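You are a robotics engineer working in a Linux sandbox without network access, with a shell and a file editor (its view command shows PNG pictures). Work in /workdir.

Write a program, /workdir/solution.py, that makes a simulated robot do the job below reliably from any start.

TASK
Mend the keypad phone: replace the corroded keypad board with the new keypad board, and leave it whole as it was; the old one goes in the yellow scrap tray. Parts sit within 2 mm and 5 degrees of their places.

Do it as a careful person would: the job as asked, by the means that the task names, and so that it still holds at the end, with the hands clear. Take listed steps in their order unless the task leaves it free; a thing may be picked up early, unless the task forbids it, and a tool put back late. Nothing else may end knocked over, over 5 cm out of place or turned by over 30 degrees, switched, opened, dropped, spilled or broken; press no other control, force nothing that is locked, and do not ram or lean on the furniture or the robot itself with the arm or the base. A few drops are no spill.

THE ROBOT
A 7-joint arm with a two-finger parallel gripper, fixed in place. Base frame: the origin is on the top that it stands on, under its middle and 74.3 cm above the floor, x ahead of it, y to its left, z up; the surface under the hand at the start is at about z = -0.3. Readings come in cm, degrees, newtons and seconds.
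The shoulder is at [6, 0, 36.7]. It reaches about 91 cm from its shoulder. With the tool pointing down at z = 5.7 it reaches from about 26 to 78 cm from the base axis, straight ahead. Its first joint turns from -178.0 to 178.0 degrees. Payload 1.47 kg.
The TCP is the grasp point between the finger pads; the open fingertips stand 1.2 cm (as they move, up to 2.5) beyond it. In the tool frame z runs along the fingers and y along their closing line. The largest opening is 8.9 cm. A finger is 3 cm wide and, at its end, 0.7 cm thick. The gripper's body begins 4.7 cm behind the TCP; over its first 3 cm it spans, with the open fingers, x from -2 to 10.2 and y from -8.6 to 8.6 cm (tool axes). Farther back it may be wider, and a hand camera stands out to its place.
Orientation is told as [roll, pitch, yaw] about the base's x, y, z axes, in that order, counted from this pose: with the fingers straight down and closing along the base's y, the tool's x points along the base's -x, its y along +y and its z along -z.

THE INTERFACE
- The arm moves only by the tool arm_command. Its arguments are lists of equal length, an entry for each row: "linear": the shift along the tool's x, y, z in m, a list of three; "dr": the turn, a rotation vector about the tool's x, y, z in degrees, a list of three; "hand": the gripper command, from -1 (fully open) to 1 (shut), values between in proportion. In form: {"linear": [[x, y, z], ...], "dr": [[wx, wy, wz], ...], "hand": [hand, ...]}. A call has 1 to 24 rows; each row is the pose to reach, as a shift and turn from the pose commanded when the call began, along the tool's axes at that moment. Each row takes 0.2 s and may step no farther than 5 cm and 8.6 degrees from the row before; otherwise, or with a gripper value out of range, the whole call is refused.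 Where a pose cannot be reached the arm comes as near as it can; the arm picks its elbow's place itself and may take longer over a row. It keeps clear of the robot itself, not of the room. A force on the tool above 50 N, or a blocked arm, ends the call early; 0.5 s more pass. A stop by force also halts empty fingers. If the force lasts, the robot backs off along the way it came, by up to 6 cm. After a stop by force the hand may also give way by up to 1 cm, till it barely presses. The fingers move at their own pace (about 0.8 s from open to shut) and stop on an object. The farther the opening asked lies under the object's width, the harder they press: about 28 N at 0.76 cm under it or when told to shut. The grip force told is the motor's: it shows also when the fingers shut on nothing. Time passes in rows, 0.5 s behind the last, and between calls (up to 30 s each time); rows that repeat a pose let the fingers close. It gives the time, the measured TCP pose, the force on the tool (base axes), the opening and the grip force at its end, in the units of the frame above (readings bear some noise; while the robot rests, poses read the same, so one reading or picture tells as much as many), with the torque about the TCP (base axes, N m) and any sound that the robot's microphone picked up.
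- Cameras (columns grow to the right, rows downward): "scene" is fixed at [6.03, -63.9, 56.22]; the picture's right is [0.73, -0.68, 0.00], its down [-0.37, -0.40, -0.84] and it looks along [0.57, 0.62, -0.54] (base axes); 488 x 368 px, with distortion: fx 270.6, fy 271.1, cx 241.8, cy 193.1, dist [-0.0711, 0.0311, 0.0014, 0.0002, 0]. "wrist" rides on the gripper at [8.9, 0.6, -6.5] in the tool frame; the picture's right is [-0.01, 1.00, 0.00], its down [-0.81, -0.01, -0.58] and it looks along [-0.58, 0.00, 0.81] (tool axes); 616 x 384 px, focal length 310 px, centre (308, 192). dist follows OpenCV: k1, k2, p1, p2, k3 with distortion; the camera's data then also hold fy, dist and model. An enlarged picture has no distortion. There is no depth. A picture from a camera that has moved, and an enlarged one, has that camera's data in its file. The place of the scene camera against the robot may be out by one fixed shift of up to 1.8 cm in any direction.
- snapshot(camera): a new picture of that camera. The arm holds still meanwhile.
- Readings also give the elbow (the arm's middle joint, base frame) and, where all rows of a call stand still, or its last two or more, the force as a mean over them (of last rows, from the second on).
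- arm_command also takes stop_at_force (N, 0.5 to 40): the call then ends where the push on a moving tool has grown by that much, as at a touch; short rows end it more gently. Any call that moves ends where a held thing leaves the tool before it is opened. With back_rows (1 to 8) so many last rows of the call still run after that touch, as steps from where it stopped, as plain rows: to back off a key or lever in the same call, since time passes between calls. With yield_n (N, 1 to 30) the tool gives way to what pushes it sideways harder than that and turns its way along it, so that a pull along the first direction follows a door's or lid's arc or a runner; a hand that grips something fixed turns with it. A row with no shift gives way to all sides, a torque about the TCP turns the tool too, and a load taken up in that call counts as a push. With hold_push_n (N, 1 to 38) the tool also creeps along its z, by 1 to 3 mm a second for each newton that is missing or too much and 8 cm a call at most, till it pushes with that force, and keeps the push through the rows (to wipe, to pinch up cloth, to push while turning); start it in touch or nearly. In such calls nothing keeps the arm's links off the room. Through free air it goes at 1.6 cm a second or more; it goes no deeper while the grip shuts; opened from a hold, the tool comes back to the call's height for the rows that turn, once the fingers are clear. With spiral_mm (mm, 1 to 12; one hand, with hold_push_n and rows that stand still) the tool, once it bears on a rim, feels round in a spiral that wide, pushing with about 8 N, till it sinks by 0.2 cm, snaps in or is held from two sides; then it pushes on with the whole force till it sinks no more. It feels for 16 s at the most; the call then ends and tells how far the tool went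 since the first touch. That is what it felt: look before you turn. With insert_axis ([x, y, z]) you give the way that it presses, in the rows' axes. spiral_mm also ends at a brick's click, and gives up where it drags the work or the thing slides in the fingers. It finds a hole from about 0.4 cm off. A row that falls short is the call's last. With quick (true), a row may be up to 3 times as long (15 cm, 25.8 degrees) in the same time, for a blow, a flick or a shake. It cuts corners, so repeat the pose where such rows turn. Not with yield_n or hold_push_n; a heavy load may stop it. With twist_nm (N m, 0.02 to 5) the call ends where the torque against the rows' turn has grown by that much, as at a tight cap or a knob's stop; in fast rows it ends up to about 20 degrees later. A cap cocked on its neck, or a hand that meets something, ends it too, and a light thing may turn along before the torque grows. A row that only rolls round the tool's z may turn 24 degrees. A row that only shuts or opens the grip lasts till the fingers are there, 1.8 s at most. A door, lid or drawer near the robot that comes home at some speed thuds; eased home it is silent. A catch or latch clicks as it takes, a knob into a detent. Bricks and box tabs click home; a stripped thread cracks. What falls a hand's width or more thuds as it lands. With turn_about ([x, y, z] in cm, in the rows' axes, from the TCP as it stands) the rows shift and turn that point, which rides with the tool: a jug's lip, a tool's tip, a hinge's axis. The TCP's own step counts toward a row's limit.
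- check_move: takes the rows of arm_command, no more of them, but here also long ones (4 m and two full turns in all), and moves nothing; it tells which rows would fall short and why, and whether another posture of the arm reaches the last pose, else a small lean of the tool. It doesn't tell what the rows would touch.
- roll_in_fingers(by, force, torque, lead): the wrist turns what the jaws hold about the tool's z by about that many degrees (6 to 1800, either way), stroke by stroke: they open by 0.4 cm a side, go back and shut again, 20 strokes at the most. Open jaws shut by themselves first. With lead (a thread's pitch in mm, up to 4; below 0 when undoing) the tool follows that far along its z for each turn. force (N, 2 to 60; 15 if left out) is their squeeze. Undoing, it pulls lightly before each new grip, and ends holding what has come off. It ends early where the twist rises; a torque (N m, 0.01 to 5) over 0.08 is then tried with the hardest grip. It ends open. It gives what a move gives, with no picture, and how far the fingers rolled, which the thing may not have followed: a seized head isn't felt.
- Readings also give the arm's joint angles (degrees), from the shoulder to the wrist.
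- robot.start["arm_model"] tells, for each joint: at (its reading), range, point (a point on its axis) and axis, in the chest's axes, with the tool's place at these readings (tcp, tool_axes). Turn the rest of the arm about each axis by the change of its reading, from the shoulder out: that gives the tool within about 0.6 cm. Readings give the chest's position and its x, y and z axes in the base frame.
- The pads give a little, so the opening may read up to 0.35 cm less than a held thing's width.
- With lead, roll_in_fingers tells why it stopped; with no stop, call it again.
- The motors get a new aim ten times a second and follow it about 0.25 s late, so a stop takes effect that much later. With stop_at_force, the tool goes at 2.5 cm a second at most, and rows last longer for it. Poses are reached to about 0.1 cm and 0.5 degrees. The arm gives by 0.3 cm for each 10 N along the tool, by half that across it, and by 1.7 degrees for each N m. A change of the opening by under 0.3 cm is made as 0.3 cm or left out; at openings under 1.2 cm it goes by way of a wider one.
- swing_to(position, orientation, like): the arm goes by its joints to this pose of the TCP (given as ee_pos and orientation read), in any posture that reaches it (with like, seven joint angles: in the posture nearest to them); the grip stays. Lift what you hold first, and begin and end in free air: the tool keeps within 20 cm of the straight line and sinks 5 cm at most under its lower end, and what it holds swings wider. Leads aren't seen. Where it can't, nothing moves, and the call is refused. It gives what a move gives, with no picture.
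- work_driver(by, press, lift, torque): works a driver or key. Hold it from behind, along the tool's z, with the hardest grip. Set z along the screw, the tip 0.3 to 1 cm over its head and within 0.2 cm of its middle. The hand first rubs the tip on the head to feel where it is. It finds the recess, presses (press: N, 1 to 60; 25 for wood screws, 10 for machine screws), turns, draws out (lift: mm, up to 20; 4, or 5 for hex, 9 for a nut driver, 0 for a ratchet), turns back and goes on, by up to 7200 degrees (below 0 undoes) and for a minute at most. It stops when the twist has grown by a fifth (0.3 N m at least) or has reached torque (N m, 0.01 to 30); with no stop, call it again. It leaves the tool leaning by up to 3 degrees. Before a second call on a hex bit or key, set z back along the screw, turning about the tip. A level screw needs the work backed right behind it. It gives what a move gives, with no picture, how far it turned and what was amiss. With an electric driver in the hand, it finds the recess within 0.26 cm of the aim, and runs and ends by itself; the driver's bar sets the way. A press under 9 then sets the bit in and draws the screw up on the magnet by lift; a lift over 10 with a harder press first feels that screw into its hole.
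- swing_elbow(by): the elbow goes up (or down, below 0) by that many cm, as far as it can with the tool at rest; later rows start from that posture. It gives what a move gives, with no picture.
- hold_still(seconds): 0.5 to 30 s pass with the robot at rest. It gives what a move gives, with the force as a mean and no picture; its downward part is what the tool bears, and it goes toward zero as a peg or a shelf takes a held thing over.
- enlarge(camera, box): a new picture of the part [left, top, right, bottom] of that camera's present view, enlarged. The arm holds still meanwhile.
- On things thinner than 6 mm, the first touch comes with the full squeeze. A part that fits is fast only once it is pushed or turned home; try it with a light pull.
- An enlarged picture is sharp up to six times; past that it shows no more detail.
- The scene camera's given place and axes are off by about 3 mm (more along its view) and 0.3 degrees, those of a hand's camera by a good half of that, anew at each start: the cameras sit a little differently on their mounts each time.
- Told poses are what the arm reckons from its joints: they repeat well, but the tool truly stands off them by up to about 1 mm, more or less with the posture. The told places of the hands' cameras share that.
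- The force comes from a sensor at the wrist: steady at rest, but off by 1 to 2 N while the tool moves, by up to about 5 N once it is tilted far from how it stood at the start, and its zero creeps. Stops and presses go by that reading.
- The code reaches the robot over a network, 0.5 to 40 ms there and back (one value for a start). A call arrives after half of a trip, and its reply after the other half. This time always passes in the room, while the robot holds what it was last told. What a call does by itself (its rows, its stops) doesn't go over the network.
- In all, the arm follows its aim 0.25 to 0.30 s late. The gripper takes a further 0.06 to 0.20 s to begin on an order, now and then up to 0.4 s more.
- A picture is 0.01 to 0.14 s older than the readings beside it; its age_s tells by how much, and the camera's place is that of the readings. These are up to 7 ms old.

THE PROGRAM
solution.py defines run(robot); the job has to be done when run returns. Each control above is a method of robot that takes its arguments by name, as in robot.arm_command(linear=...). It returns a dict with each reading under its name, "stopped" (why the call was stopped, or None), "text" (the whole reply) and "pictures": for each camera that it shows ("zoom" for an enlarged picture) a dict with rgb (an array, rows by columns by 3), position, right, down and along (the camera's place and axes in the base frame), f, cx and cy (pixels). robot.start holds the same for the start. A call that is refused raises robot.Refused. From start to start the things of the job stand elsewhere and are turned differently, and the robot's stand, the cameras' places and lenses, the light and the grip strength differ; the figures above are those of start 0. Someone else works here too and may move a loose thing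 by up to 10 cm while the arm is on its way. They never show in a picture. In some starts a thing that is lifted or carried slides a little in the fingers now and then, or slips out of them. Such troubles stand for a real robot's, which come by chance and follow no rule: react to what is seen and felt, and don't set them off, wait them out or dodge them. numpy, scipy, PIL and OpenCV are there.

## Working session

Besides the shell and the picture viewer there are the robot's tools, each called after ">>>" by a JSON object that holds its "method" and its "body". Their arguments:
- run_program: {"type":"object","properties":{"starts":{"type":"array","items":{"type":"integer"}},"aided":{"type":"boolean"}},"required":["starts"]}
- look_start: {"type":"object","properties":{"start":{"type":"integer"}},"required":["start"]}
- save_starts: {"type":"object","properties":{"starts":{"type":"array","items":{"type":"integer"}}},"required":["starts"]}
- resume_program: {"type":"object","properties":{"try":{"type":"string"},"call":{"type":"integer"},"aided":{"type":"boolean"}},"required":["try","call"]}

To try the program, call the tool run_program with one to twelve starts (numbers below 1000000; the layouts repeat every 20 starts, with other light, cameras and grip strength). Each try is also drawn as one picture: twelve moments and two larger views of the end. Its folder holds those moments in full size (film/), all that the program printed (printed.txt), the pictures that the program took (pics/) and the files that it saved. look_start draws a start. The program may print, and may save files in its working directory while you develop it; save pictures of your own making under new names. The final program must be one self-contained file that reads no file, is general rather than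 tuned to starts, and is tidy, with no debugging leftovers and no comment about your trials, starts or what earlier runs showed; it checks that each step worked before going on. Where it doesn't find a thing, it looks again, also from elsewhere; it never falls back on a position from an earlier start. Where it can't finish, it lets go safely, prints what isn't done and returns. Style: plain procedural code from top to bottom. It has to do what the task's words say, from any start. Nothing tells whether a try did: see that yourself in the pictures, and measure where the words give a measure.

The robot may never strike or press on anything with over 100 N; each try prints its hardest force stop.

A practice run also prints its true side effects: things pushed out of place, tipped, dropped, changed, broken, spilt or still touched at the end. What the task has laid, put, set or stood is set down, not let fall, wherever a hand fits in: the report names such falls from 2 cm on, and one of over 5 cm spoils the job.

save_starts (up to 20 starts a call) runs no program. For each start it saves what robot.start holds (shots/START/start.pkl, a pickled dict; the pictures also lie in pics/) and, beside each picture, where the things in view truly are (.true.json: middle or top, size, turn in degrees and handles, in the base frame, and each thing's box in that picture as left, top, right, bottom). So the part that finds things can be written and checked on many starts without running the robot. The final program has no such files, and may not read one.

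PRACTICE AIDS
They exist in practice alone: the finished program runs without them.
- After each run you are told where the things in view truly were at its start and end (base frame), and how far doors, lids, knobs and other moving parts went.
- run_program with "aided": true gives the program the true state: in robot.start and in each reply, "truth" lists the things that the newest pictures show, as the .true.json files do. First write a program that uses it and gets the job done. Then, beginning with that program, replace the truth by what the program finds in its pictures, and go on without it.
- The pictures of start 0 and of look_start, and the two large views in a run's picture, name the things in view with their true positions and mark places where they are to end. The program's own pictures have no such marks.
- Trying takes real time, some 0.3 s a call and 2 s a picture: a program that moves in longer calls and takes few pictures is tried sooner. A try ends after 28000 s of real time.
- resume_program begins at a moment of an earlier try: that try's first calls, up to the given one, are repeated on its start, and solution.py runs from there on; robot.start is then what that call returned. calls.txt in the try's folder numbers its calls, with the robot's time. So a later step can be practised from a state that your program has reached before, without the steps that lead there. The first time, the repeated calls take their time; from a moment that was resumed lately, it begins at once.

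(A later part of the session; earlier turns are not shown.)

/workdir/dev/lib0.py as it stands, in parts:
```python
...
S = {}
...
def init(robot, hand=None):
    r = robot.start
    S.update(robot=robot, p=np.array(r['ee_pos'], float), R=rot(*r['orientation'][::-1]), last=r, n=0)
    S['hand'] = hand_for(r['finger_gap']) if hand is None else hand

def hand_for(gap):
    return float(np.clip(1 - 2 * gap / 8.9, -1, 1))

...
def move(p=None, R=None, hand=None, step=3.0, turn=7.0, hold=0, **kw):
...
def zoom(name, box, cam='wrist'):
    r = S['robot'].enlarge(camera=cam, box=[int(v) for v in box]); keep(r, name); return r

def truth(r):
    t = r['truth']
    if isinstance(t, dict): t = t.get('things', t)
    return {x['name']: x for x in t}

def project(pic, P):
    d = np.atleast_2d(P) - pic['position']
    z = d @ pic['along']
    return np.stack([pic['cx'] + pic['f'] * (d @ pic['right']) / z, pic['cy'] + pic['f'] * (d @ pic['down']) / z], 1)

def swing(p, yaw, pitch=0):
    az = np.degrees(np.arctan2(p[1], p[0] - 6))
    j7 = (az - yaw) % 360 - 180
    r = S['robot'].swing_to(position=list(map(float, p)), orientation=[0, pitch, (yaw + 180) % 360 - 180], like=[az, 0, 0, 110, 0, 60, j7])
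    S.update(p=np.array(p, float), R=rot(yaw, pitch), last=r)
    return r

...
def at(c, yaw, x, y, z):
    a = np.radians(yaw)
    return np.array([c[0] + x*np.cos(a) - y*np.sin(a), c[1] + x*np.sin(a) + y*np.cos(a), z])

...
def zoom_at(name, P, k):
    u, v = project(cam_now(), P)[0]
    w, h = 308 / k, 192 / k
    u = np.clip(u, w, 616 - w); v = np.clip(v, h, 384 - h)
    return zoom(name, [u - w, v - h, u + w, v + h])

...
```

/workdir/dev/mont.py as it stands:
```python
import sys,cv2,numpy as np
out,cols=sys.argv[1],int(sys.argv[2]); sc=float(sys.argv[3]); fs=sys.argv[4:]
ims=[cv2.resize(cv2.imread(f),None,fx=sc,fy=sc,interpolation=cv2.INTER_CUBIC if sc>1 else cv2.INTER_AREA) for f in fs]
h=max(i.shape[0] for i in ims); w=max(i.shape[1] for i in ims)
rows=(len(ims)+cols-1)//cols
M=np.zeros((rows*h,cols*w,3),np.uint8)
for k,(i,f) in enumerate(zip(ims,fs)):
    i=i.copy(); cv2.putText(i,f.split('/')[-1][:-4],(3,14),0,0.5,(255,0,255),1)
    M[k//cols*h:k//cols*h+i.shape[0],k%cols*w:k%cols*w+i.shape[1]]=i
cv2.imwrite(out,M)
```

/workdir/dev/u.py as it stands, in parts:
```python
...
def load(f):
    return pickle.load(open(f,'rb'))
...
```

>>> {"method": "run_program", "body": {"starts": [7], "aided": true}}

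```text
start 7: the program ran to its end; ended at 49 s after 39 calls; force stops 0; side effects: none; picture: runs/005_start7/film.png
truly, at the start (base frame, cm): new keypad board middle [39.9, -6.3, 1.0], turned -127.0 degrees; rubber keymat middle [49.1, 9.8, 2.6], turned -132.0 degrees; red front shell middle [51.0, 11.9, 2.3], turned -132.0 degrees; yellow scrap tray top [34.5, 15.0, 0.0], turned 180.0 degrees; yellow scrap tray middle [34.5, 15.0, 0.8], turned 180.0 degrees; circuit board mat middle [42.9, -8.5, 0.2], turned -127.0 degrees; spare parts mat middle [64.4, 25.5, 0.2], turned -132.0 degrees; keypad phone leaflet middle [72.0, -6.0, 13.6], turned -131.0 degrees
truly, at the end (base frame, cm): new keypad board middle [39.9, -6.3, 1.0], turned -127.0 degrees; oblong earpiece middle [54.2, 15.6, 2.4], turned -132.0 degrees; small display middle [52.4, 13.5, 2.4], turned -132.0 degrees; white dome sheet middle [49.1, 9.8, 2.3], turned -132.0 degrees; rubber keymat middle [49.1, 9.8, 2.6], turned -132.0 degrees; red front shell middle [69.9, 20.7, 1.3], turned -132.0 degrees; corroded keypad board middle [51.0, 11.9, 2.4], turned -132.0 degrees; yellow scrap tray top [34.5, 15.0, 0.0], turned 180.0 degrees; yellow scrap tray middle [34.5, 15.0, 0.8], turned 180.0 degrees; spare parts mat middle [64.4, 25.5, 0.2], turned -132.0 degrees; circuit board mat middle [42.9, -8.5, 0.2], turned -127.0 degrees; keypad phone leaflet middle [72.0, -6.0, 13.6], turned -131.0 degrees; camera bezel middle [73.7, 36.6, 0.9], turned -132.0 degrees; copper heat plate middle [78.3, 32.2, 0.9], turned -132.0 degrees; narrow cover plate middle [81.3, 35.5, 0.9], turned -132.0 degrees; loudspeaker box middle [77.1, 40.4, 1.0], turned -132.0 degrees
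6.3, 1.0] [10.9, 4.2, 0.5] -127.0 0 [0.7, 1.2]
     small display [52.4, 13.5, 2.4] [4.4, 3.6, 0.4] -132.0 0 [2.2, 2.6]
     rubber keymat [49.1, 9.8, 2.6] [4.8, 4.0, 0.5] -132.0 0 [2.3, 2.9]
     red front shell [69.9, 20.7, 1.3] [11.7, 4.9, 1.0] -132.0 0 [0.8, 1.8]
     corroded keypad board [51.0, 11.9, 2.4] [10.9, 4.2, 0.5] -132.0 0 [2.1, 2.6]
[{'name': 'new keypad board', 'centre': [39.9, -6.3, 1.0], 'size': [10.9, 4.2, 0.5], 'yaw': -127.0, 'tilt': 0, 'foot_top_z': [0.7, 1.2]}, {'name': 'small display', 'centre': [52.4, 13.5, 2.4], 'size': [4.4, 3.6, 0.4], 'yaw': -132.0, 'tilt': 0, 'foot_top_z': [2.2, 2.6]}, {'name': 'white dome sheet', 'centre': [49.1, 9.8, 2.3], 'size': [4.8, 4.0, 0.1], 'yaw': -132.0, 'tilt': 0, 'foot_top_z': [2.2, 2.3]}, {'name': 'rubber keymat', 'centre': [49.1, 9.8, 2.6], 'size': [4.8, 4.0, 0.5], 'yaw': -132.0, 'tilt': 0, 'foot_top_z': [2.3, 2.9]}, {'name': 'red front shell', 'centre': [69.9, 20.7, 1.3], 'size': [11.7, 4.9, 1.0], 'yaw': -132.0, 'tilt': 0, 'foot_top_z': [0.8, 1.8]}, {'name': 'corroded keypad board', 'centre': [51.0, 11.9, 2.4], 'size': [10.9, 4.2, 0.5], 'yaw': -132.0, 'tilt': 0, 'foot_top_z': [2.1, 2.6]}, {'name': 'yellow scrap tray', 'top': [34.5, 15.0, 0.0], 'size': [13.4, 7.6], 'yaw': 180.0}, {'name': 'circuit board mat', 'centre': [42.9, -8.5, 0.2], 'size': [14.3, 14.8, 1.1], 'yaw': -127.0, 'tilt': 0, 'foot_top_z': [-0.4, 0.7]}, {'name': 'yellow scrap tray', 'centre': [34.5, 15.0, 0.8], 'size': [14.6, 8.9, 2.3], 'yaw': 180.0, 'tilt': 0, 'foot_top_z': [-0.4, 1.9]}, {'name': 'keypad phone leaflet', 'centre': [72.0, -6.0, 13.6], 'size': [44.3, 20.3, 28.0], 'yaw': -131.0, 'tilt': 0, 'foot_top_z': [-0.4, 27.6]}, {'name': 'spare parts mat', 'centre': [64.4, 25.5, 0.2], 'size': [12.6, 23.2, 1.2], 'yaw': -132.0, 'tilt': 0, 'foot_top_z':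 [-0.4, 0.8]}, {'name': 'copper heat plate', 'centre': [78.3, 32.2, 0.9], 'size': [1.8, 2.1, 0.1], 'yaw': -132.0, 'tilt': 0, 'foot_top_z': [0.8, 0.9]}, {'name': 'camera bezel', 'centre': [73.7, 36.6, 0.9], 'size': [2.8, 1.3, 0.2], 'yaw': -132.0, 'tilt': 0, 'foot_top_z': [0.8, 1.0]}, {'name': 'narrow cover plate', 'centre': [81.3, 35.5, 0.9], 'size': [1.2, 3.8, 0.1], 'yaw': -132.0, 'tilt': 0, 'foot_top_z': [0.8, 0.9]}, {'name': 'loudspeaker box', 'centre': [77.1, 40.4, 1.0], 'size': [2.0, 1.3, 0.4], 'yaw': -132.0, 'tilt': 0, 'foot_top_z': [0.8, 1.2]}, {'name': 'small parts mat', 'centre': [77.3, 40.0, 0.2], 'size': [14.0, 26.8, 1.2], 'yaw': -132.0, 'tilt': 0, 'foot_top_z': [-0.4, 0.8]}]
```

```bash
cd /workdir; grep -v "^\[" runs/005_start7/printed.txt | cut -c1-190; P=runs/005_start7/pics; python3 dev/mont.py pics/m.png 3 1 $(ls $P/*.png | tail -n +3 | grep -v 02[0-9]_wrist)
```

```text
down t 14.5 [50.95, 11.91, 4.24] [0.1, 0.0, -131.8] F [-0.3, -0.3, 0.2] T [0.04, -0.04, 0.0] gap 6.01 grip 0.1 []
grip t 16.5 [50.94, 11.94, 4.25] [0.0, 0.1, -131.8] F [0.0, -0.1, 0.1] T [0.0, 0.01, -0.01] gap 4.92 grip 28.0 ['mean force: [-0.13, 0.01, 0.27]']
pull t 17.5 [50.94, 11.94, 4.25] [0.0, 0.1, -131.8] F [0.9, 0.1, -2.6] T [0.0, -0.02, -0.01] gap 4.92 grip 27.2 []
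pull t 18.4 [50.94, 11.94, 4.25] [0.0, 0.1, -131.8] F [3.0, 0.8, -7.7] T [0.01, -0.04, -0.01] gap 4.92 grip 27.8 []
pull t 19.4 [50.94, 11.94, 4.25] [-0.1, 0.0, -131.8] F [0.8, 0.5, -10.4] T [0.01, -0.07, -0.01] gap 4.92 grip 27.3 []
pull t 20.4 [50.94, 11.94, 4.25] [0.0, 0.1, -131.8] F [1.3, 0.8, -16.7] T [0.03, -0.09, -0.01] gap 4.92 grip 27.9 []
pull t 22.1 [50.94, 11.84, 4.95] [0.0, 0.1, -131.8] F [-0.2, -0.3, -0.1] T [0.04, -0.04, 0.0] gap 4.92 grip 27.8 ['heard: pop']
pull t 23.9 [51.05, 11.88, 5.28] [0.0, 0.1, -131.8] F [-0.1, -0.3, -0.1] T [0.04, -0.02, -0.01] gap 4.92 grip 27.6 []
pull t 25.1 [51.05, 11.85, 5.59] [0.0, 0.1, -131.8] F [0.0, -0.3, -0.1] T [0.04, 0.0, 0.0] gap 4.92 grip 27.7 []
pull t 27.0 [50.97, 11.94, 6.19] [0.0, 0.1, -131.8] F [-0.3, -0.4, -0.1] T [0.05, -0.05, -0.01] gap 4.92 grip 28.1 []
     new keypad board [39.9, -6.3, 1.0] [10.9, 4.2, 0.5] -127.0 0 [0.7, 1.2]
     oblong earpiece [54.2, 15.6, 2.4] [0.7, 1.5, 0.4] -132.0 0 [2.2, 2.6]
     rubber keymat [49.1, 9.8, 2.6] [4.8, 4.0, 0.5] -132.0 0 [2.3, 2.9]
     red front shell [51.1, 12.0, 6.3] [11.7, 4.9, 1.0] -132.0 0 [5.8, 6.8]
     corroded keypad board [51.0, 11.9, 2.4] [10.9, 4.2, 0.5] -132.0 0 [2.1, 2.6]
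set t 32.8 [69.86, 20.65, 3.3] [0.0, 0.0, -131.8] F [-0.1, -0.1, 0.5] T [-0.01, -0.01, 0.0] gap 4.92 grip 27.9 ['stopped in row 8: the force on the tool changed by as much as was aske']
open t 34.6 [69.86, 20.65, 3.3] [0.0, 0.0, -131.8] F [0.0, -0.2, 0.1] T [0.02, -0.01, 0.0] gap 6.04 grip 0.0 ['mean force: [-0.06, -0.11, -0.02]']
     new keypad board [39.9, -6.3, 1.0] [10.9, 4.2, 0.5] -127.0 0 [0.7, 1.2]
     small display [52.4, 13.5, 2.4] [4.4, 3.6, 0.4] -132.0 0 [2.2, 2.6]
     rubber keymat [49.1, 9.8, 2.6] [4.8, 4.0, 0.5] -132.0 0 [2.3, 2.9]
     red front shell [69.9, 20.7, 1.3] [11.7, 4.9, 1.0] -132.0 0 [0.8, 1.8]
     corroded keypad board [51.0, 11.9, 2.4] [10.9, 4.2, 0.5] -132.0 0 [2.1, 2.6]
```

View /workdir/pics/m.png

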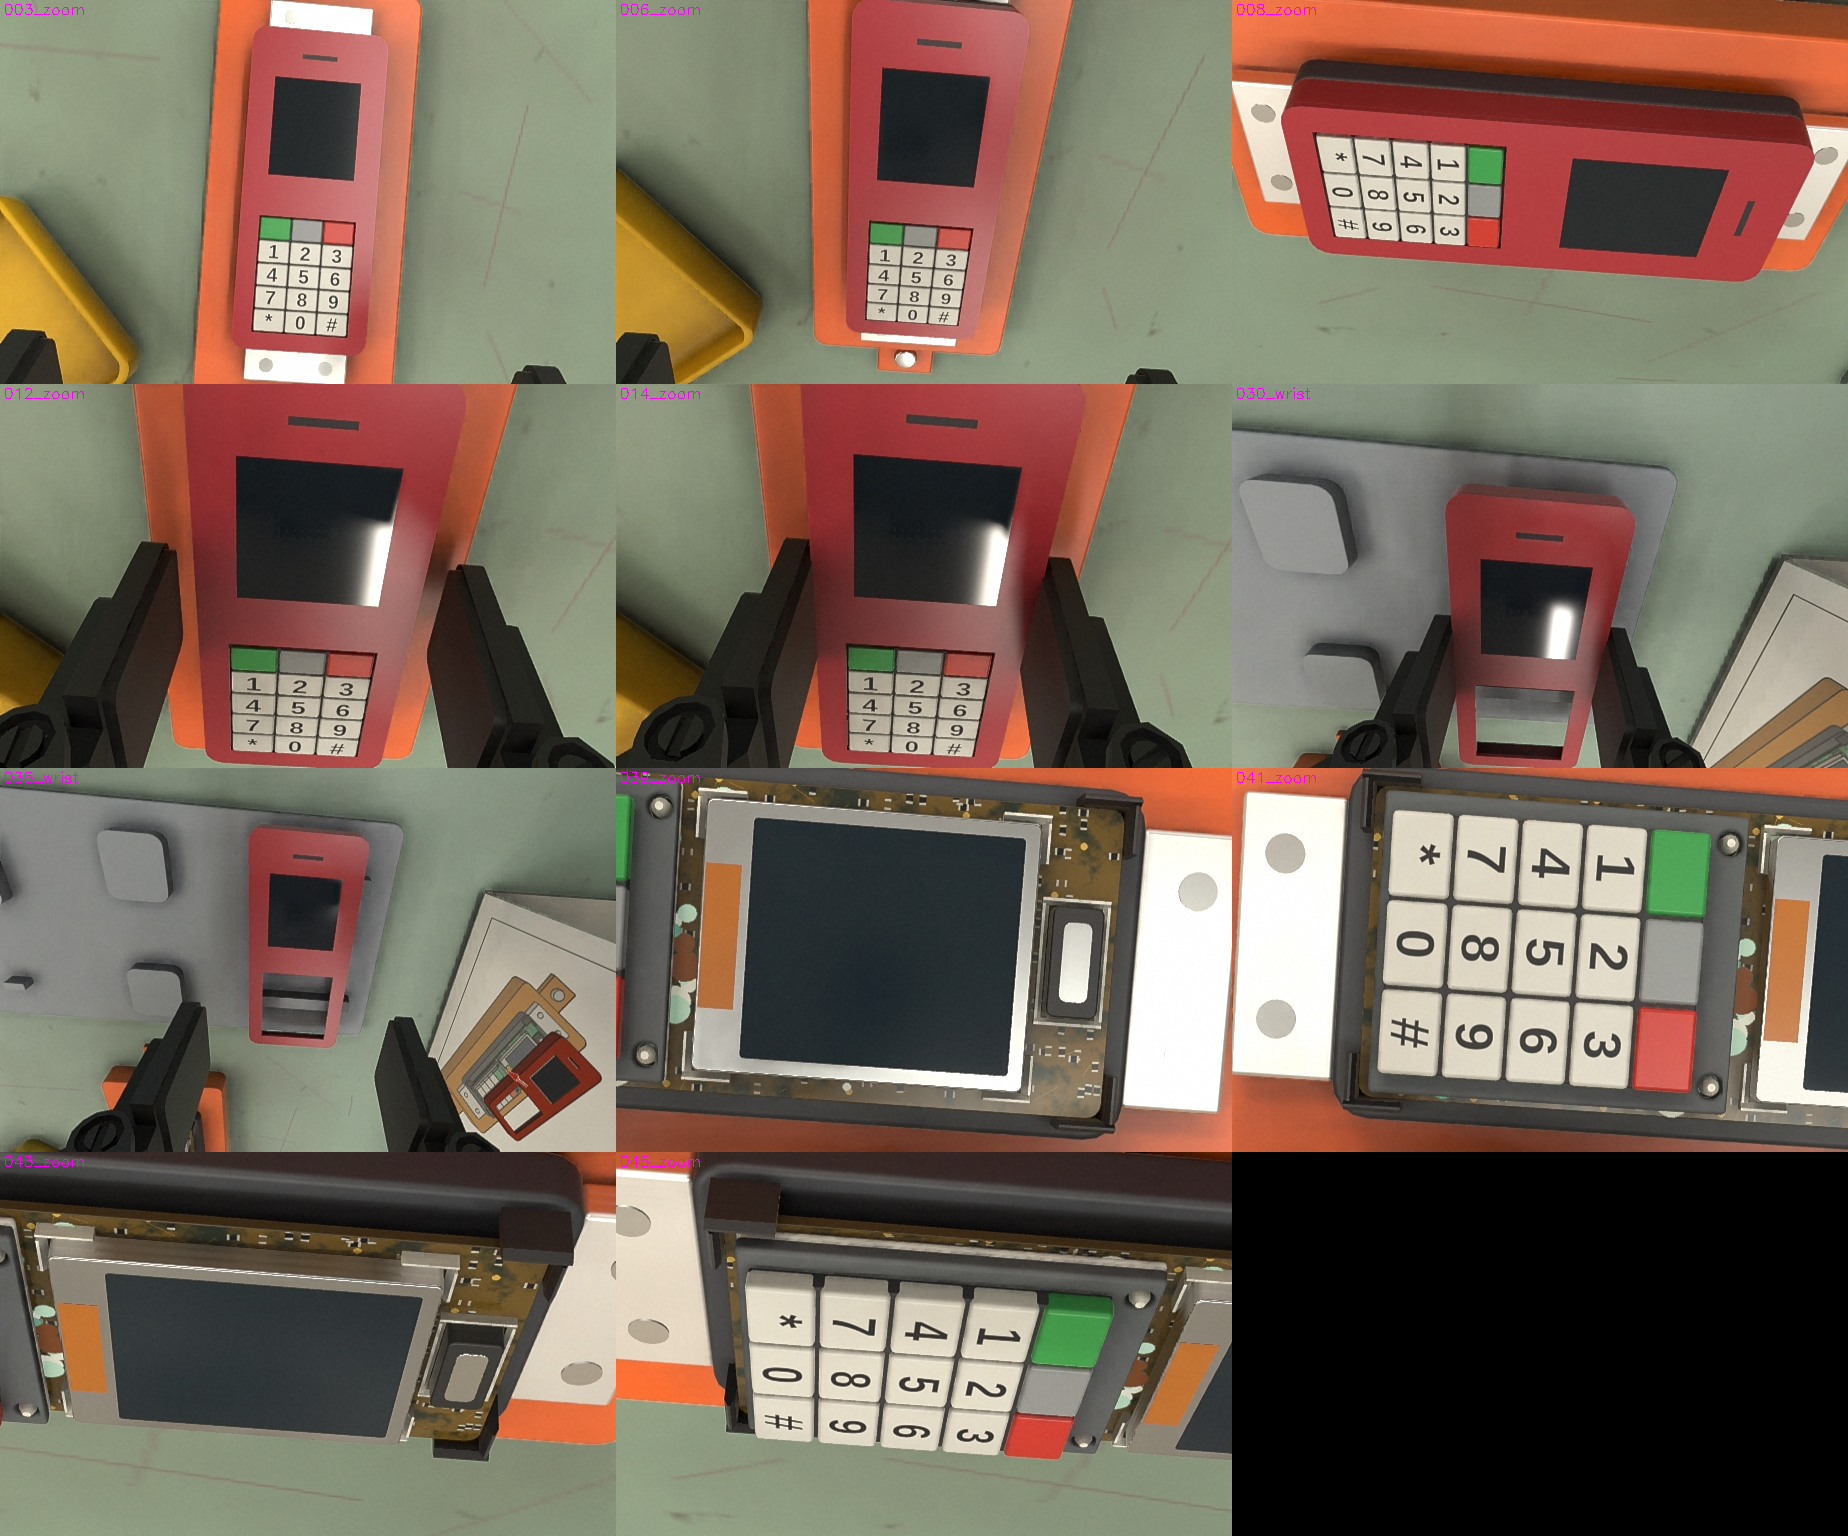

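```bash
cd /workdir; cat > dev/m.py <<'EOF'

def run(robot):
    init(robot)
    T = truth(robot.start); c = T['red front shell']['centre']; yaw = T['red front shell']['yaw']
    swing(at(c,yaw,0,0,20), yaw)
    P = at(c,yaw,0,0,8)
    def e(r, tag): print(tag, np.round(np.array(r['ee_pos']) - S['p'], 3), np.round(np.array(r['ee_pos']) - P, 3), r['orientation'], r['joint angles'])
    e(move(P, hand=hand_for(2)), 'go')
    for i in range(3): e(move(P), 'zero')
    for ax in range(3):
        for d in [0.02,0.02,0.02,0.02,-0.02,-0.02,-0.02,-0.02,-0.02, 0.1,0.1,-0.1,-0.1]:
            v = np.zeros(3); v[ax] = d
            e(move(S['p'] + v), f'ax{ax} {d}')
    for i in range(6): e(move(S['p'] + [0,0,-0.3], step=0.1), 'down')
    move(at(c,yaw,0,-9,7))
    zoom_at('tips', S['p'] - [0,0,2.3], 4)
    r = zoom('tips_scene', [0,0,488,368], 'scene')
    u,v = project(r['pictures']['zoom'], S['p'])[0]
    zoom('tips_scene', [u-40,v-30,u+40,v+30], 'scene')
EOF
cat dev/lib0.py dev/m.py > solution.py
```

```text
(no output)
```

>>> {"method": "run_program", "body": {"starts": [7], "aided": true}}

```text
start 7: the program ran to its end; ended at 45 s after 54 calls; force stops 0; side effects: none; picture: runs/006_start7/film.png
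truly, at the start (base frame, cm): new keypad board middle [39.9, -6.3, 1.0], turned -127.0 degrees; rubber keymat middle [49.1, 9.8, 2.6], turned -132.0 degrees; red front shell middle [51.0, 11.9, 2.3], turned -132.0 degrees; yellow scrap tray top [34.5, 15.0, 0.0], turned 180.0 degrees; yellow scrap tray middle [34.5, 15.0, 0.8], turned 180.0 degrees; circuit board mat middle [42.9, -8.5, 0.2], turned -127.0 degrees; spare parts mat middle [64.4, 25.5, 0.2], turned -132.0 degrees; keypad phone leaflet middle [72.0, -6.0, 13.6], turned -131.0 degrees
truly, at the end (base frame, cm): new keypad board middle [39.9, -6.3, 1.0], turned -127.0 degrees; rubber keymat middle [49.1, 9.8, 2.6], turned -132.0 degrees; red front shell middle [51.0, 11.9, 2.3], turned -132.0 degrees; yellow scrap tray top [34.5, 15.0, 0.0], turned 180.0 degrees; yellow scrap tray middle [34.5, 15.0, 0.8], turned 180.0 degrees; spare parts mat middle [64.4, 25.5, 0.2], turned -132.0 degrees; circuit board mat middle [42.9, -8.5, 0.2], turned -127.0 degrees; camera bezel middle [73.7, 36.6, 0.9], turned -132.0 degrees; keypad phone leaflet middle [72.0, -6.0, 13.6], turned -131.0 degrees; copper heat plate middle [78.3, 32.2, 0.9], turned -132.0 degrees; loudspeaker box middle [77.1, 40.4, 1.0], turned -132.0 degrees; small parts mat middle [77.3, 40.0, 0.2], turned -132.0 degrees; narrow cover plate middle [81.3, 35.5, 0.9], turned -132.0 degrees; link ribbon middle [86.0, 32.3, 1.0], turned -132.0 degrees; charging board middle [80.3, 44.0, 1.0], turned -132.0 degrees
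, 26.3, 1.0, 129.2, -0.8, 24.5, -32.4]
ax1 0.1 [-0.05  0.04  0.  ] [-0.07  0.22  0.  ] [-0.1, 0.0, -132.1] [14.0, 26.3, 1.0, 129.2, -0.9, 24.5, -32.3]
ax1 -0.1 [-0.03  0.02 -0.02] [-0.05  0.1  -0.02] [-0.1, 0.0, -132.1] [13.8, 26.3, 1.0, 129.2, -0.8, 24.5, -32.4]
ax1 -0.1 [-0.03  0.02 -0.03] [-0.05  0.   -0.03] [-0.1, 0.0, -132.1] [13.7, 26.3, 1.0, 129.3, -0.8, 24.5, -32.6]
ax2 0.02 [-0.03  0.03 -0.05] [-0.05  0.01 -0.03] [-0.1, 0.0, -132.1] [13.7, 26.3, 1.0, 129.3, -0.8, 24.5, -32.6]
ax2 0.02 [-0.03  0.03 -0.07] [-0.05  0.01 -0.03] [-0.1, 0.0, -132.1] [13.7, 26.3, 1.0, 129.3, -0.8, 24.5, -32.6]
ax2 0.02 [-0.03  0.03  0.02] [-0.05  0.01  0.08] [-0.1, 0.0, -132.1] [13.7, 26.2, 1.0, 129.3, -0.8, 24.6, -32.6]
ax2 0.02 [-0.03  0.03  0.  ] [-0.05  0.01  0.08] [-0.1, 0.0, -132.1] [13.7, 26.2, 1.0, 129.3, -0.8, 24.6, -32.6]
ax2 -0.02 [-0.03  0.03  0.02] [-0.05  0.01  0.08] [-0.1, 0.0, -132.1] [13.7, 26.2, 1.0, 129.3, -0.8, 24.6, -32.6]
ax2 -0.02 [-0.03  0.03  0.04] [-0.05  0.01  0.08] [-0.1, 0.0, -132.1] [13.7, 26.2, 1.0, 129.3, -0.8, 24.6, -32.6]
ax2 -0.02 [-0.03  0.03  0.06] [-0.05  0.01  0.08] [-0.1, 0.0, -132.1] [13.7, 26.2, 1.0, 129.3, -0.8, 24.6, -32.6]
ax2 -0.02 [-0.03  0.03 -0.04] [-0.05  0.01 -0.04] [-0.1, 0.0, -132.1] [13.7, 26.3, 1.0, 129.3, -0.8, 24.5, -32.6]
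ax2 -0.02 [-0.02  0.03 -0.01] [-0.04  0.01 -0.03] [-0.1, 0.0, -132.1] [13.7, 26.3, 1.0, 129.3, -0.8, 24.4, -32.6]
ax2 0.1 [-0.02  0.02  0.01] [-0.04  0.    0.09] [-0.1, 0.0, -132.1] [13.7, 26.2, 1.0, 129.3, -0.8, 24.6, -32.6]
ax2 0.1 [-0.03  0.03 -0.01] [-0.05  0.01  0.17] [-0.1, 0.0, -132.1] [13.7, 26.0, 1.0, 129.3, -0.8, 24.7, -32.6]
ax2 -0.1 [-0.04  0.02 -0.01] [-0.06  0.    0.07] [-0.1, 0.0, -132.1] [13.7, 26.2, 1.0, 129.3, -0.8, 24.6, -32.6]
ax2 -0.1 [-0.02  0.03 -0.02] [-0.04  0.01 -0.04] [-0.1, 0.0, -132.1] [13.7, 26.4, 1.0, 129.2, -0.9, 24.4, -32.5]
down [-0.04  0.02  0.03] [-0.06  0.   -0.29] [-0.1, 0.0, -132.1] [13.7, 26.7, 1.0, 129.2, -0.9, 24.1, -32.5]
down [-0.01  0.02 -0.01] [-0.03  0.   -0.63] [-0.1, 0.0, -132.1] [13.7, 27.3, 1.0, 129.1, -0.9, 23.6, -32.5]
down [-0.02  0.03 -0.04] [-0.04  0.01 -0.96] [-0.1, 0.0, -132.1] [13.7, 27.8, 1.0, 129.0, -0.9, 23.2, -32.5]
down [0.01 0.01 0.05] [-0.01 -0.01 -1.17] [-0.1, 0.0, -132.1] [13.7, 28.2, 1.0, 128.9, -1.0, 22.9, -32.5]
down [-0.02 -0.01 -0.02] [-0.04 -0.03 -1.54] [-0.1, 0.0, -132.1] [13.7, 28.8, 1.0, 128.8, -1.0, 22.4, -32.5]
down [-0.03  0.02 -0.04] [-0.05  0.   -1.86] [-0.1, 0.0, -132.1] [13.7, 29.3, 1.0, 128.7, -1.0, 22.0, -32.4]
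```

```bash
cd /workdir; head -32 runs/006_start7/printed.txt | cut -c1-190; P=runs/006_start7/pics; python3 dev/mont.py pics/m.png 3 1 $(ls $P/*.png | tail -n +3)
```

```text
go [ 0.01 -0.01  0.01] [ 0.01 -0.01  0.01] [-0.1, 0.0, -132.1] [13.7, 26.3, 1.0, 129.1, -0.8, 24.6, -32.6]
zero [-0.02 -0.01  0.03] [-0.02 -0.01  0.03] [-0.1, 0.0, -132.1] [13.8, 26.2, 1.0, 129.3, -0.8, 24.5, -32.6]
zero [-0.02  0.    0.03] [-0.02  0.    0.03] [-0.1, 0.0, -132.1] [13.8, 26.2, 1.0, 129.3, -0.8, 24.5, -32.6]
zero [-0.02 -0.01  0.03] [-0.02 -0.01  0.03] [-0.1, 0.0, -132.1] [13.8, 26.3, 1.0, 129.3, -0.8, 24.5, -32.6]
ax0 0.02 [-0.04  0.    0.03] [-0.02  0.    0.03] [-0.1, 0.0, -132.1] [13.8, 26.3, 1.0, 129.3, -0.8, 24.5, -32.6]
ax0 0.02 [0.01 0.01 0.02] [0.05 0.01 0.02] [-0.1, 0.0, -132.1] [13.7, 26.4, 1.0, 129.0, -0.8, 24.6, -32.6]
ax0 0.02 [-0.01  0.02  0.02] [0.05 0.02 0.02] [-0.1, 0.0, -132.1] [13.7, 26.4, 1.0, 129.0, -0.8, 24.6, -32.6]
ax0 0.02 [-0.03  0.01  0.03] [0.05 0.01 0.03] [-0.1, 0.0, -132.1] [13.7, 26.4, 1.0, 129.0, -0.8, 24.6, -32.6]
ax0 -0.02 [-0.01  0.02  0.03] [0.05 0.02 0.03] [-0.1, 0.0, -132.1] [13.7, 26.4, 1.0, 129.0, -0.8, 24.6, -32.6]
ax0 -0.02 [0.01 0.01 0.02] [0.05 0.01 0.02] [-0.1, 0.0, -132.1] [13.7, 26.4, 1.0, 129.0, -0.8, 24.6, -32.6]
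ax0 -0.02 [0.03 0.02 0.02] [0.05 0.02 0.02] [-0.1, 0.0, -132.1] [13.7, 26.4, 1.0, 129.0, -0.8, 24.6, -32.6]
ax0 -0.02 [0.05 0.01 0.02] [0.05 0.01 0.02] [-0.1, 0.0, -132.1] [13.7, 26.4, 1.0, 129.0, -0.8, 24.6, -32.6]
ax0 -0.02 [-0.02  0.    0.03] [-0.04  0.    0.03] [-0.1, 0.0, -132.1] [13.8, 26.3, 1.0, 129.3, -0.8, 24.5, -32.6]
ax0 0.1 [-0.02  0.03  0.02] [0.06 0.03 0.02] [-0.1, 0.0, -132.1] [13.7, 26.4, 1.0, 129.0, -0.8, 24.6, -32.6]
ax0 0.1 [-0.02  0.03 -0.01] [ 0.16  0.03 -0.01] [-0.1, 0.0, -132.1] [13.7, 26.5, 1.0, 128.8, -0.8, 24.7, -32.6]
ax0 -0.1 [-0.02  0.01  0.  ] [0.06 0.01 0.  ] [-0.1, 0.0, -132.1] [13.7, 26.4, 1.0, 129.1, -0.8, 24.6, -32.6]
ax0 -0.1 [-0.05  0.    0.  ] [-0.07  0.    0.  ] [-0.1, 0.0, -132.1] [13.7, 26.3, 1.0, 129.3, -0.8, 24.5, -32.6]
ax1 0.02 [-0.05 -0.02  0.  ] [-0.07  0.    0.  ] [-0.1, 0.0, -132.1] [13.7, 26.3, 1.0, 129.3, -0.8, 24.5, -32.6]
ax1 0.02 [-0.06 -0.04 -0.01] [-0.08  0.   -0.01] [-0.1, 0.0, -132.1] [13.7, 26.3, 1.0, 129.3, -0.8, 24.5, -32.6]
ax1 0.02 [-0.06 -0.06  0.  ] [-0.08  0.    0.  ] [-0.1, 0.0, -132.1] [13.7, 26.3, 1.0, 129.3, -0.8, 24.5, -32.6]
ax1 0.02 [-0.05 -0.08  0.  ] [-0.07  0.    0.  ] [-0.1, 0.0, -132.1] [13.7, 26.3, 1.0, 129.3, -0.8, 24.5, -32.6]
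ax1 -0.02 [-0.06 -0.06  0.  ] [-0.08  0.    0.  ] [-0.1, 0.0, -132.1] [13.7, 26.3, 1.0, 129.3, -0.8, 24.5, -32.6]
ax1 -0.02 [-0.06 -0.04  0.  ] [-0.08  0.    0.  ] [-0.1, 0.0, -132.1] [13.7, 26.3, 1.0, 129.3, -0.8, 24.5, -32.6]
ax1 -0.02 [-0.05 -0.02  0.  ] [-0.07  0.    0.  ] [-0.1, 0.0, -132.1] [13.7, 26.3, 1.0, 129.3, -0.8, 24.5, -32.6]
ax1 -0.02 [-0.06  0.    0.  ] [-0.08  0.    0.  ] [-0.1, 0.0, -132.1] [13.7, 26.3, 1.0, 129.3, -0.8, 24.5, -32.6]
ax1 -0.02 [-0.06  0.02  0.  ] [-0.08  0.    0.  ] [-0.1, 0.0, -132.1] [13.7, 26.3, 1.0, 129.3, -0.8, 24.5, -32.6]
ax1 0.1 [-0.03  0.02 -0.03] [-0.05  0.1  -0.03] [-0.1, 0.0, -132.1] [13.9, 26.3, 1.0, 129.2, -0.8, 24.5, -32.4]
ax1 0.1 [-0.05  0.04  0.  ] [-0.07  0.22  0.  ] [-0.1, 0.0, -132.1] [14.0, 26.3, 1.0, 129.2, -0.9, 24.5, -32.3]
ax1 -0.1 [-0.03  0.02 -0.02] [-0.05  0.1  -0.02] [-0.1, 0.0, -132.1] [13.8, 26.3, 1.0, 129.2, -0.8, 24.5, -32.4]
ax1 -0.1 [-0.03  0.02 -0.03] [-0.05  0.   -0.03] [-0.1, 0.0, -132.1] [13.7, 26.3, 1.0, 129.3, -0.8, 24.5, -32.6]
ax2 0.02 [-0.03  0.03 -0.05] [-0.05  0.01 -0.03] [-0.1, 0.0, -132.1] [13.7, 26.3, 1.0, 129.3, -0.8, 24.5, -32.6]
ax2 0.02 [-0.03  0.03 -0.07] [-0.05  0.01 -0.03] [-0.1, 0.0, -132.1] [13.7, 26.3, 1.0, 129.3, -0.8, 24.5, -32.6]
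```

View /workdir/pics/m.png

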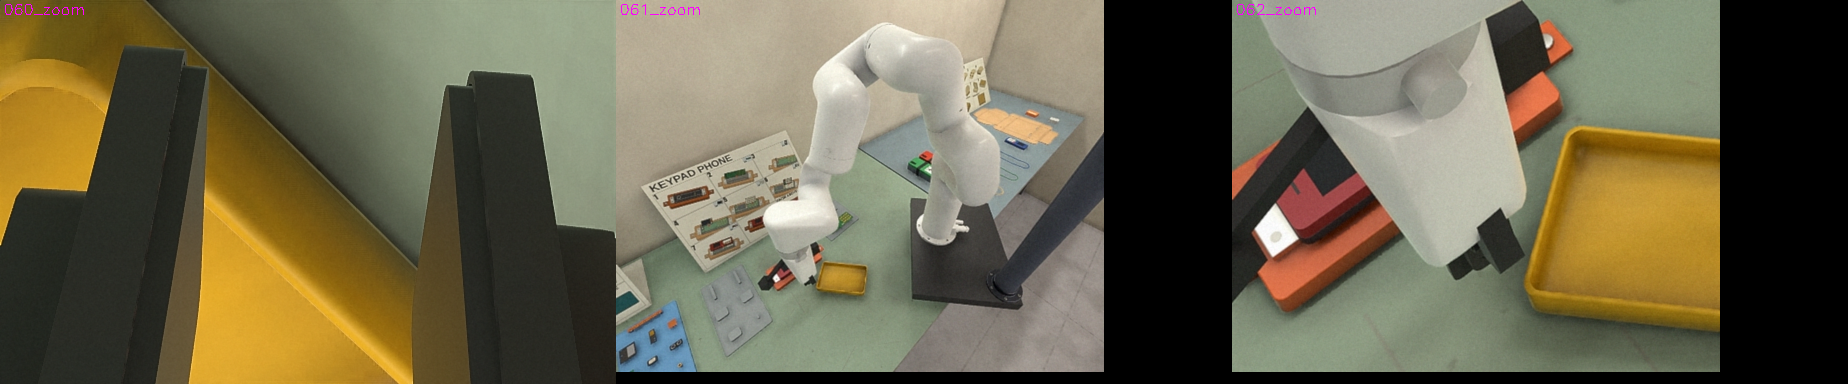

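```bash
cd /workdir; cat > dev/m.py <<'EOF'

def run(robot):
    init(robot)
    T = truth(robot.start); c = T['red front shell']['centre']; yaw = T['red front shell']['yaw']
    swing(at(c,yaw,0,0,20), yaw)
    P0 = at(c,yaw,0,0,7)
    rng = np.random.default_rng(0)
    move(P0)
    out = []
    for name, d, step in [('z.15',[0,0,.15],3),('z.3',[0,0,.3],3),('z.6',[0,0,.6],3),('z1.5',[0,0,1.5],3),('z1.5s',[0,0,1.5],.3),
                          ('d.1',[-.1,.1,.1],3),('d.15',[-.15,.15,.15],3),('d.25',[-.25,.25,.25],3),('d.5',[-.5,.5,.5],3),('d1',[-1,1,1],3)]:
        E = []
        for i in range(10):
            P = P0 + (rng.uniform(-.1,.1,3) if i < 5 else 0)
            move(P + d)
            r = move(P, step=step)
            E.append(np.round((np.array(r['ee_pos']) - P) * 100).astype(int).tolist())
        print(name, E)
    print(' ' * 1500)
EOF
cat dev/lib0.py dev/m.py > solution.py
```

```text
(no output)
```

>>> {"method": "run_program", "body": {"starts": [4], "aided": true}}

```text
start 4: the program ran to its end; ended at 161 s after 202 calls; force stops 0; side effects: none; picture: runs/007_start4/film.png
truly, at the start (base frame, cm): new keypad board middle [68.7, 28.7, 0.9], turned -1.0 degrees; rubber keymat middle [48.3, 24.7, 2.4], turned -1.0 degrees; red front shell middle [45.6, 24.7, 2.1], turned -1.0 degrees; yellow scrap tray top [60.2, 16.4, 0.0], turned 10.0 degrees; yellow scrap tray middle [60.2, 16.4, 0.6], turned 10.0 degrees
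truly, at the end (base frame, cm): new keypad board middle [68.7, 28.7, 0.9], turned -1.0 degrees; rubber keymat middle [48.3, 24.7, 2.4], turned -1.0 degrees; red front shell middle [45.6, 24.7, 2.1], turned -1.0 degrees; yellow scrap tray top [60.2, 16.4, 0.0], turned 10.0 degrees; yellow scrap tray middle [60.2, 16.4, 0.6], turned 10.0 degrees; spare parts mat middle [26.7, 26.1, 0.2], turned -1.0 degrees; circuit board mat middle [68.8, 32.4, 0.2], turned -1.0 degrees; keypad phone leaflet middle [48.0, 52.2, 12.0], turned -1.0 degrees; small parts mat middle [7.2, 26.4, 0.2], turned -1.0 degrees; small camera module middle [7.1, 20.2, 1.1], turned -1.0 degrees
], [8, 2, 2], [6, -6, -1], [2, -4, 2], [4, -1, 1], [4, -5, 3]]
z1.5 [[1, -10, -1], [3, -2, 0], [5, -1, -4], [7, 2, 4], [3, -2, -1], [3, 2, 1], [6, 4, -2], [0, 5, -1], [0, 1, -2], [0, -3, -4]]
z1.5s [[0, 1, -6], [1, -1, -2], [3, 5, 2], [6, 0, -6], [4, 4, 2], [0, -1, -4], [3, -4, -6], [3, 3, -2], [5, 2, -2], [1, 3, -1]]
d.1 [[-3, -2, -2], [-3, 5, 0], [-2, -3, -4], [-2, -1, -2], [-8, 0, -7], [-4, 4, -2], [-6, 2, -1], [-4, 5, 0], [-2, -3, -2], [-6, 3, -6]]
d.15 [[-4, -3, 4], [-5, -3, -8], [0, 4, 3], [-7, -5, -8], [-3, 3, -3], [-2, -6, 0], [-2, -1, -1], [1, -3, 0], [-4, -1, 1], [-3, -3, 0]]
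d.25 [[-4, -5, -2], [0, -5, 0], [-6, -4, 2], [-10, -6, 3], [-1, -10, -3], [-10, -2, 1], [-7, -3, 0], [-9, -5, 3], [-5, 0, 1], [-6, -6, 0]]
d.5 [[-1, -6, -1], [-13, -1, 0], [-7, 1, 3], [-12, -5, 3], [-10, 0, -1], [-3, -1, 4], [-5, 0, 3], [-7, -5, 3], [-7, -2, 6], [-7, 2, -1]]
d1 [[-5, 1, -1], [-5, 1, 3], [-12, -1, 4], [-6, 6, 7], [-4, 2, 5], [-2, 1, 2], [-5, 0, 4], [-6, -1, 3], [-10, 4, 3], [-6, -3, 0]]
```

```bash
cd /workdir; head -10 runs/007_start4/printed.txt | tr -d ' '
```

```text
z.15[[0,3,2],[-2,-1,1],[3,-2,5],[-1,-3,3],[3,-4,1],[7,-4,3],[5,-2,0],[2,-2,-2],[5,-2,-2],[5,-4,4]]
z.3[[6,1,1],[4,1,2],[-1,1,1],[2,-1,-5],[0,-6,1],[4,-1,0],[2,-2,-4],[3,-4,0],[1,-3,-7],[2,-3,-2]]
z.6[[6,2,-1],[2,1,-5],[-3,2,-8],[7,1,-2],[1,5,-7],[8,2,2],[6,-6,-1],[2,-4,2],[4,-1,1],[4,-5,3]]
z1.5[[1,-10,-1],[3,-2,0],[5,-1,-4],[7,2,4],[3,-2,-1],[3,2,1],[6,4,-2],[0,5,-1],[0,1,-2],[0,-3,-4]]
z1.5s[[0,1,-6],[1,-1,-2],[3,5,2],[6,0,-6],[4,4,2],[0,-1,-4],[3,-4,-6],[3,3,-2],[5,2,-2],[1,3,-1]]
d.1[[-3,-2,-2],[-3,5,0],[-2,-3,-4],[-2,-1,-2],[-8,0,-7],[-4,4,-2],[-6,2,-1],[-4,5,0],[-2,-3,-2],[-6,3,-6]]
d.15[[-4,-3,4],[-5,-3,-8],[0,4,3],[-7,-5,-8],[-3,3,-3],[-2,-6,0],[-2,-1,-1],[1,-3,0],[-4,-1,1],[-3,-3,0]]
d.25[[-4,-5,-2],[0,-5,0],[-6,-4,2],[-10,-6,3],[-1,-10,-3],[-10,-2,1],[-7,-3,0],[-9,-5,3],[-5,0,1],[-6,-6,0]]
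d.5[[-1,-6,-1],[-13,-1,0],[-7,1,3],[-12,-5,3],[-10,0,-1],[-3,-1,4],[-5,0,3],[-7,-5,3],[-7,-2,6],[-7,2,-1]]
d1[[-5,1,-1],[-5,1,3],[-12,-1,4],[-6,6,7],[-4,2,5],[-2,1,2],[-5,0,4],[-6,-1,3],[-10,4,3],[-6,-3,0]]
```

```bash
cd /workdir; cat > dev/m.py <<'EOF'

def run(robot):
    init(robot)
    T = truth(robot.start); c = T['red front shell']['centre']; yaw = T['red front shell']['yaw']
    swing(at(c,yaw,0,0,20), yaw)
    P0 = at(c,yaw,0,0,7)
    move(P0)
    out = []
    for v in ([1,0,0],[0,1,0],[0,0,1],[.6,-.6,.5]):
        for sg in (1,-1):
            for i in range(35):
                r = move(S['p'] + np.array(v)*0.015*sg)
                out.append(list(S['p']-P0)+list(np.array(r['ee_pos'])-P0)+r['orientation']+r['joint angles'])
    for i in range(40):
        r = move(P0 + [0,0,0.3*(i%2)])
        out.append(list(S['p']-P0)+list(np.array(r['ee_pos'])-P0)+r['orientation']+r['joint angles'])
    np.save('out.npy', out)
EOF
cat dev/lib0.py dev/m.py > solution.py; python3 -c "import matplotlib; print(matplotlib.__version__)"; python3 -c "import cv2,scipy,numpy; print(cv2.__version__,scipy.__version__,numpy.__version__)"
```

```text
4.12.0 1.16.1 2.3.5Traceback (most recent call last):
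  File "<string>", line 1, in <module>
    import matplotlib; print(matplotlib.__version__)
    ^^^^^^^^^^^^^^^^^
ModuleNotFoundError: No module named 'matplotlib'
```

>>> {"method": "run_program", "body": {"starts": [5], "aided": true}}

```text
start 5: the program ran to its end; ended at 253 s after 322 calls; force stops 0; side effects: none; picture: runs/008_start5/film.png
truly, at the start (base frame, cm): new keypad board middle [36.7, 3.0, 1.2], turned -132.0 degrees; rubber keymat middle [47.5, 17.8, 2.4], turned -134.0 degrees; red front shell middle [49.3, 19.6, 2.1], turned -134.0 degrees; yellow scrap tray top [29.6, 29.8, 0.1], turned -161.0 degrees; yellow scrap tray middle [29.6, 29.8, 0.8], turned -161.0 degrees
truly, at the end (base frame, cm): new keypad board middle [36.7, 3.0, 1.2], turned -132.0 degrees; rubber keymat middle [47.5, 17.8, 2.4], turned -134.0 degrees; red front shell middle [49.3, 19.6, 2.1], turned -134.0 degrees; yellow scrap tray top [29.6, 29.8, 0.1], turned -161.0 degrees; spare parts mat middle [63.3, 32.5, 0.4], turned -134.0 degrees; circuit board mat middle [39.5, 0.5, 0.4], turned -132.0 degrees; yellow scrap tray middle [29.6, 29.8, 0.8], turned -161.0 degrees; keypad phone leaflet middle [70.3, 2.1, 13.8], turned -135.0 degrees; camera bezel middle [72.6, 42.7, 1.0], turned -134.0 degrees; narrow cover plate middle [80.6, 41.7, 1.0], turned -134.0 degrees; small parts mat middle [76.9, 46.5, 0.3], turned -134.0 degrees; link ribbon middle [85.3, 38.3, 1.1], turned -134.0 degrees; charging board middle [80.5, 50.8, 1.1], turned -134.0 degrees; wide cover plate middle [84.8, 46.0, 1.0], turned -134.0 degrees
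```

```bash
cd /workdir; python3 -c "
import numpy as np,cv2
o=np.load('runs/008_start5/out.npy'); im=np.full((900,1300,3),255,np.uint8)
for a in range(3):
    y0=[230,450,860][a]
    for k,col in ((a,(0,0,0)),(a+3,(0,0,255))):
        cv2.polylines(im,[np.stack([np.arange(len(o))*4,y0-o[:,k]*380],1).astype(np.int32)],False,col,1)
cv2.imwrite('pics/m.png',im); print(o[:,6:9].std(0))"
```

```text
[0.00000000e+00 0.00000000e+00 2.84217094e-13]
```

View /workdir/pics/m.png

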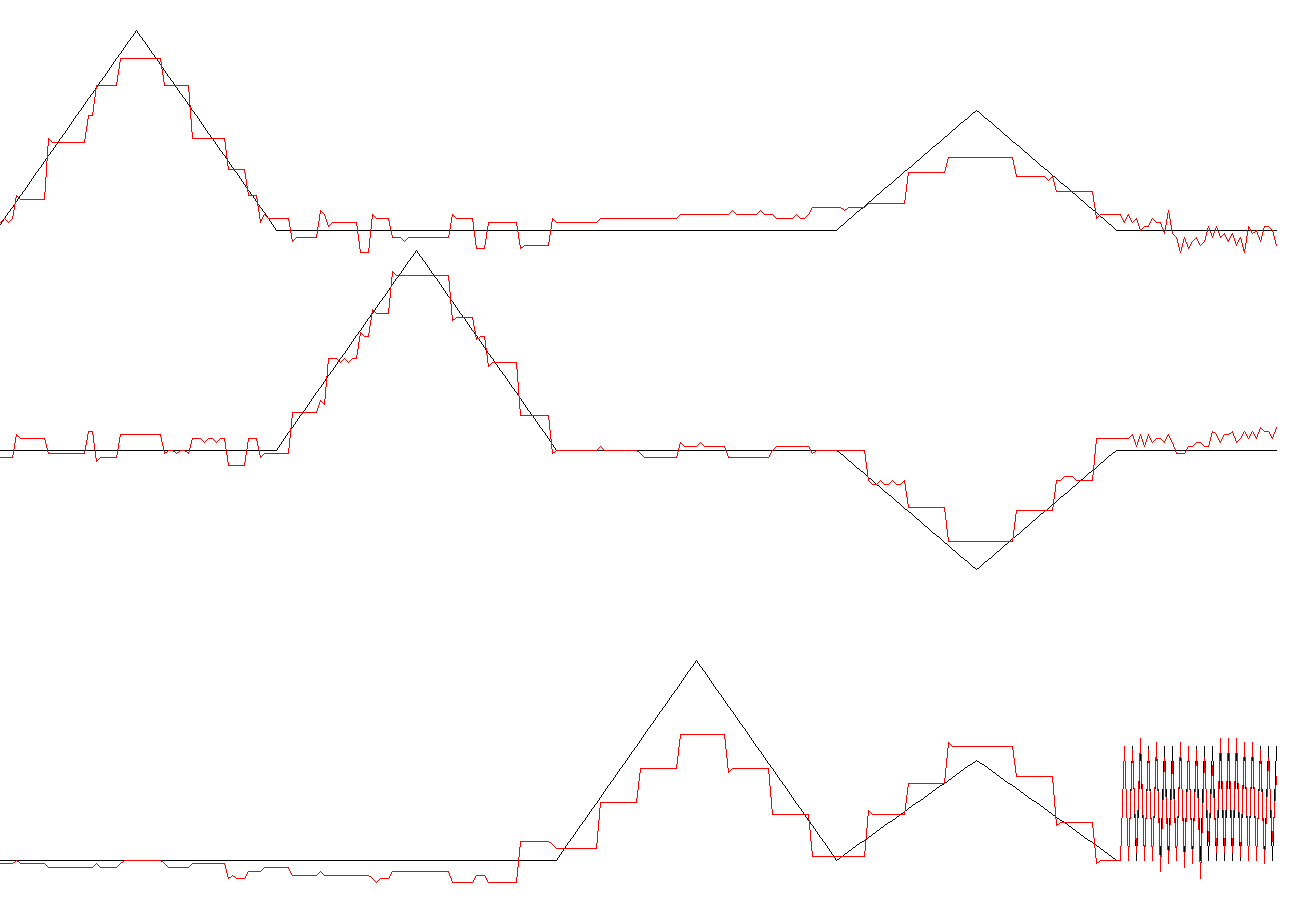

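```bash
cd /workdir; cat > dev/m.py <<'EOF'

def run(robot):
    init(robot)
    T = truth(robot.start); c = T['red front shell']['centre']; yaw = T['red front shell']['yaw']
    swing(at(c,yaw,0,0,20), yaw)
    P0 = at(c,yaw,0,0,7)
    rng = np.random.default_rng(1)
    for name, up, tw, gain, rep in [('up.2 g.5',.2,0,.5,1),('up.2 g1',.2,0,1,1),('up.2 g.5 r2',.2,0,.5,2),('up.4 g.5',.4,0,.5,1),('tw1 g1',0,1,1,1),('tw1 g.5',0,1,.5,1),('tw.4 g1',0,.4,1,1),('none g1',0,0,1,1)]:
        E = np.zeros((6,8,3))
        for i in range(6):
            P = P0 + rng.uniform(-1,1,3)
            r = move(P)
            for k in range(8):
                d = (P - r['ee_pos']) * gain
                dl = S['R'].T @ d / 100
                r = robot.arm_command(linear=[(dl+[0,0,-up/100]).tolist()]*rep+[dl.tolist()]*rep, dr=[[0,0,tw]]*rep+[[0,0,0]]*rep, hand=[-1]*2*rep)
                S['p'] = S['p'] + d
                E[i,k] = r['ee_pos'] - P
        print(name, 'rms', np.sqrt((E**2).mean((0,1))).round(3), 'p(xy<.02)', (np.hypot(E[...,0],E[...,1])<.02).mean().round(2), 'p(z<.015)', (abs(E[...,2])<.015).mean().round(2), np.linalg.norm(E,axis=2).mean(0).round(3))
EOF
cat dev/lib0.py dev/m.py > solution.py
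```

```text
(no output)
```

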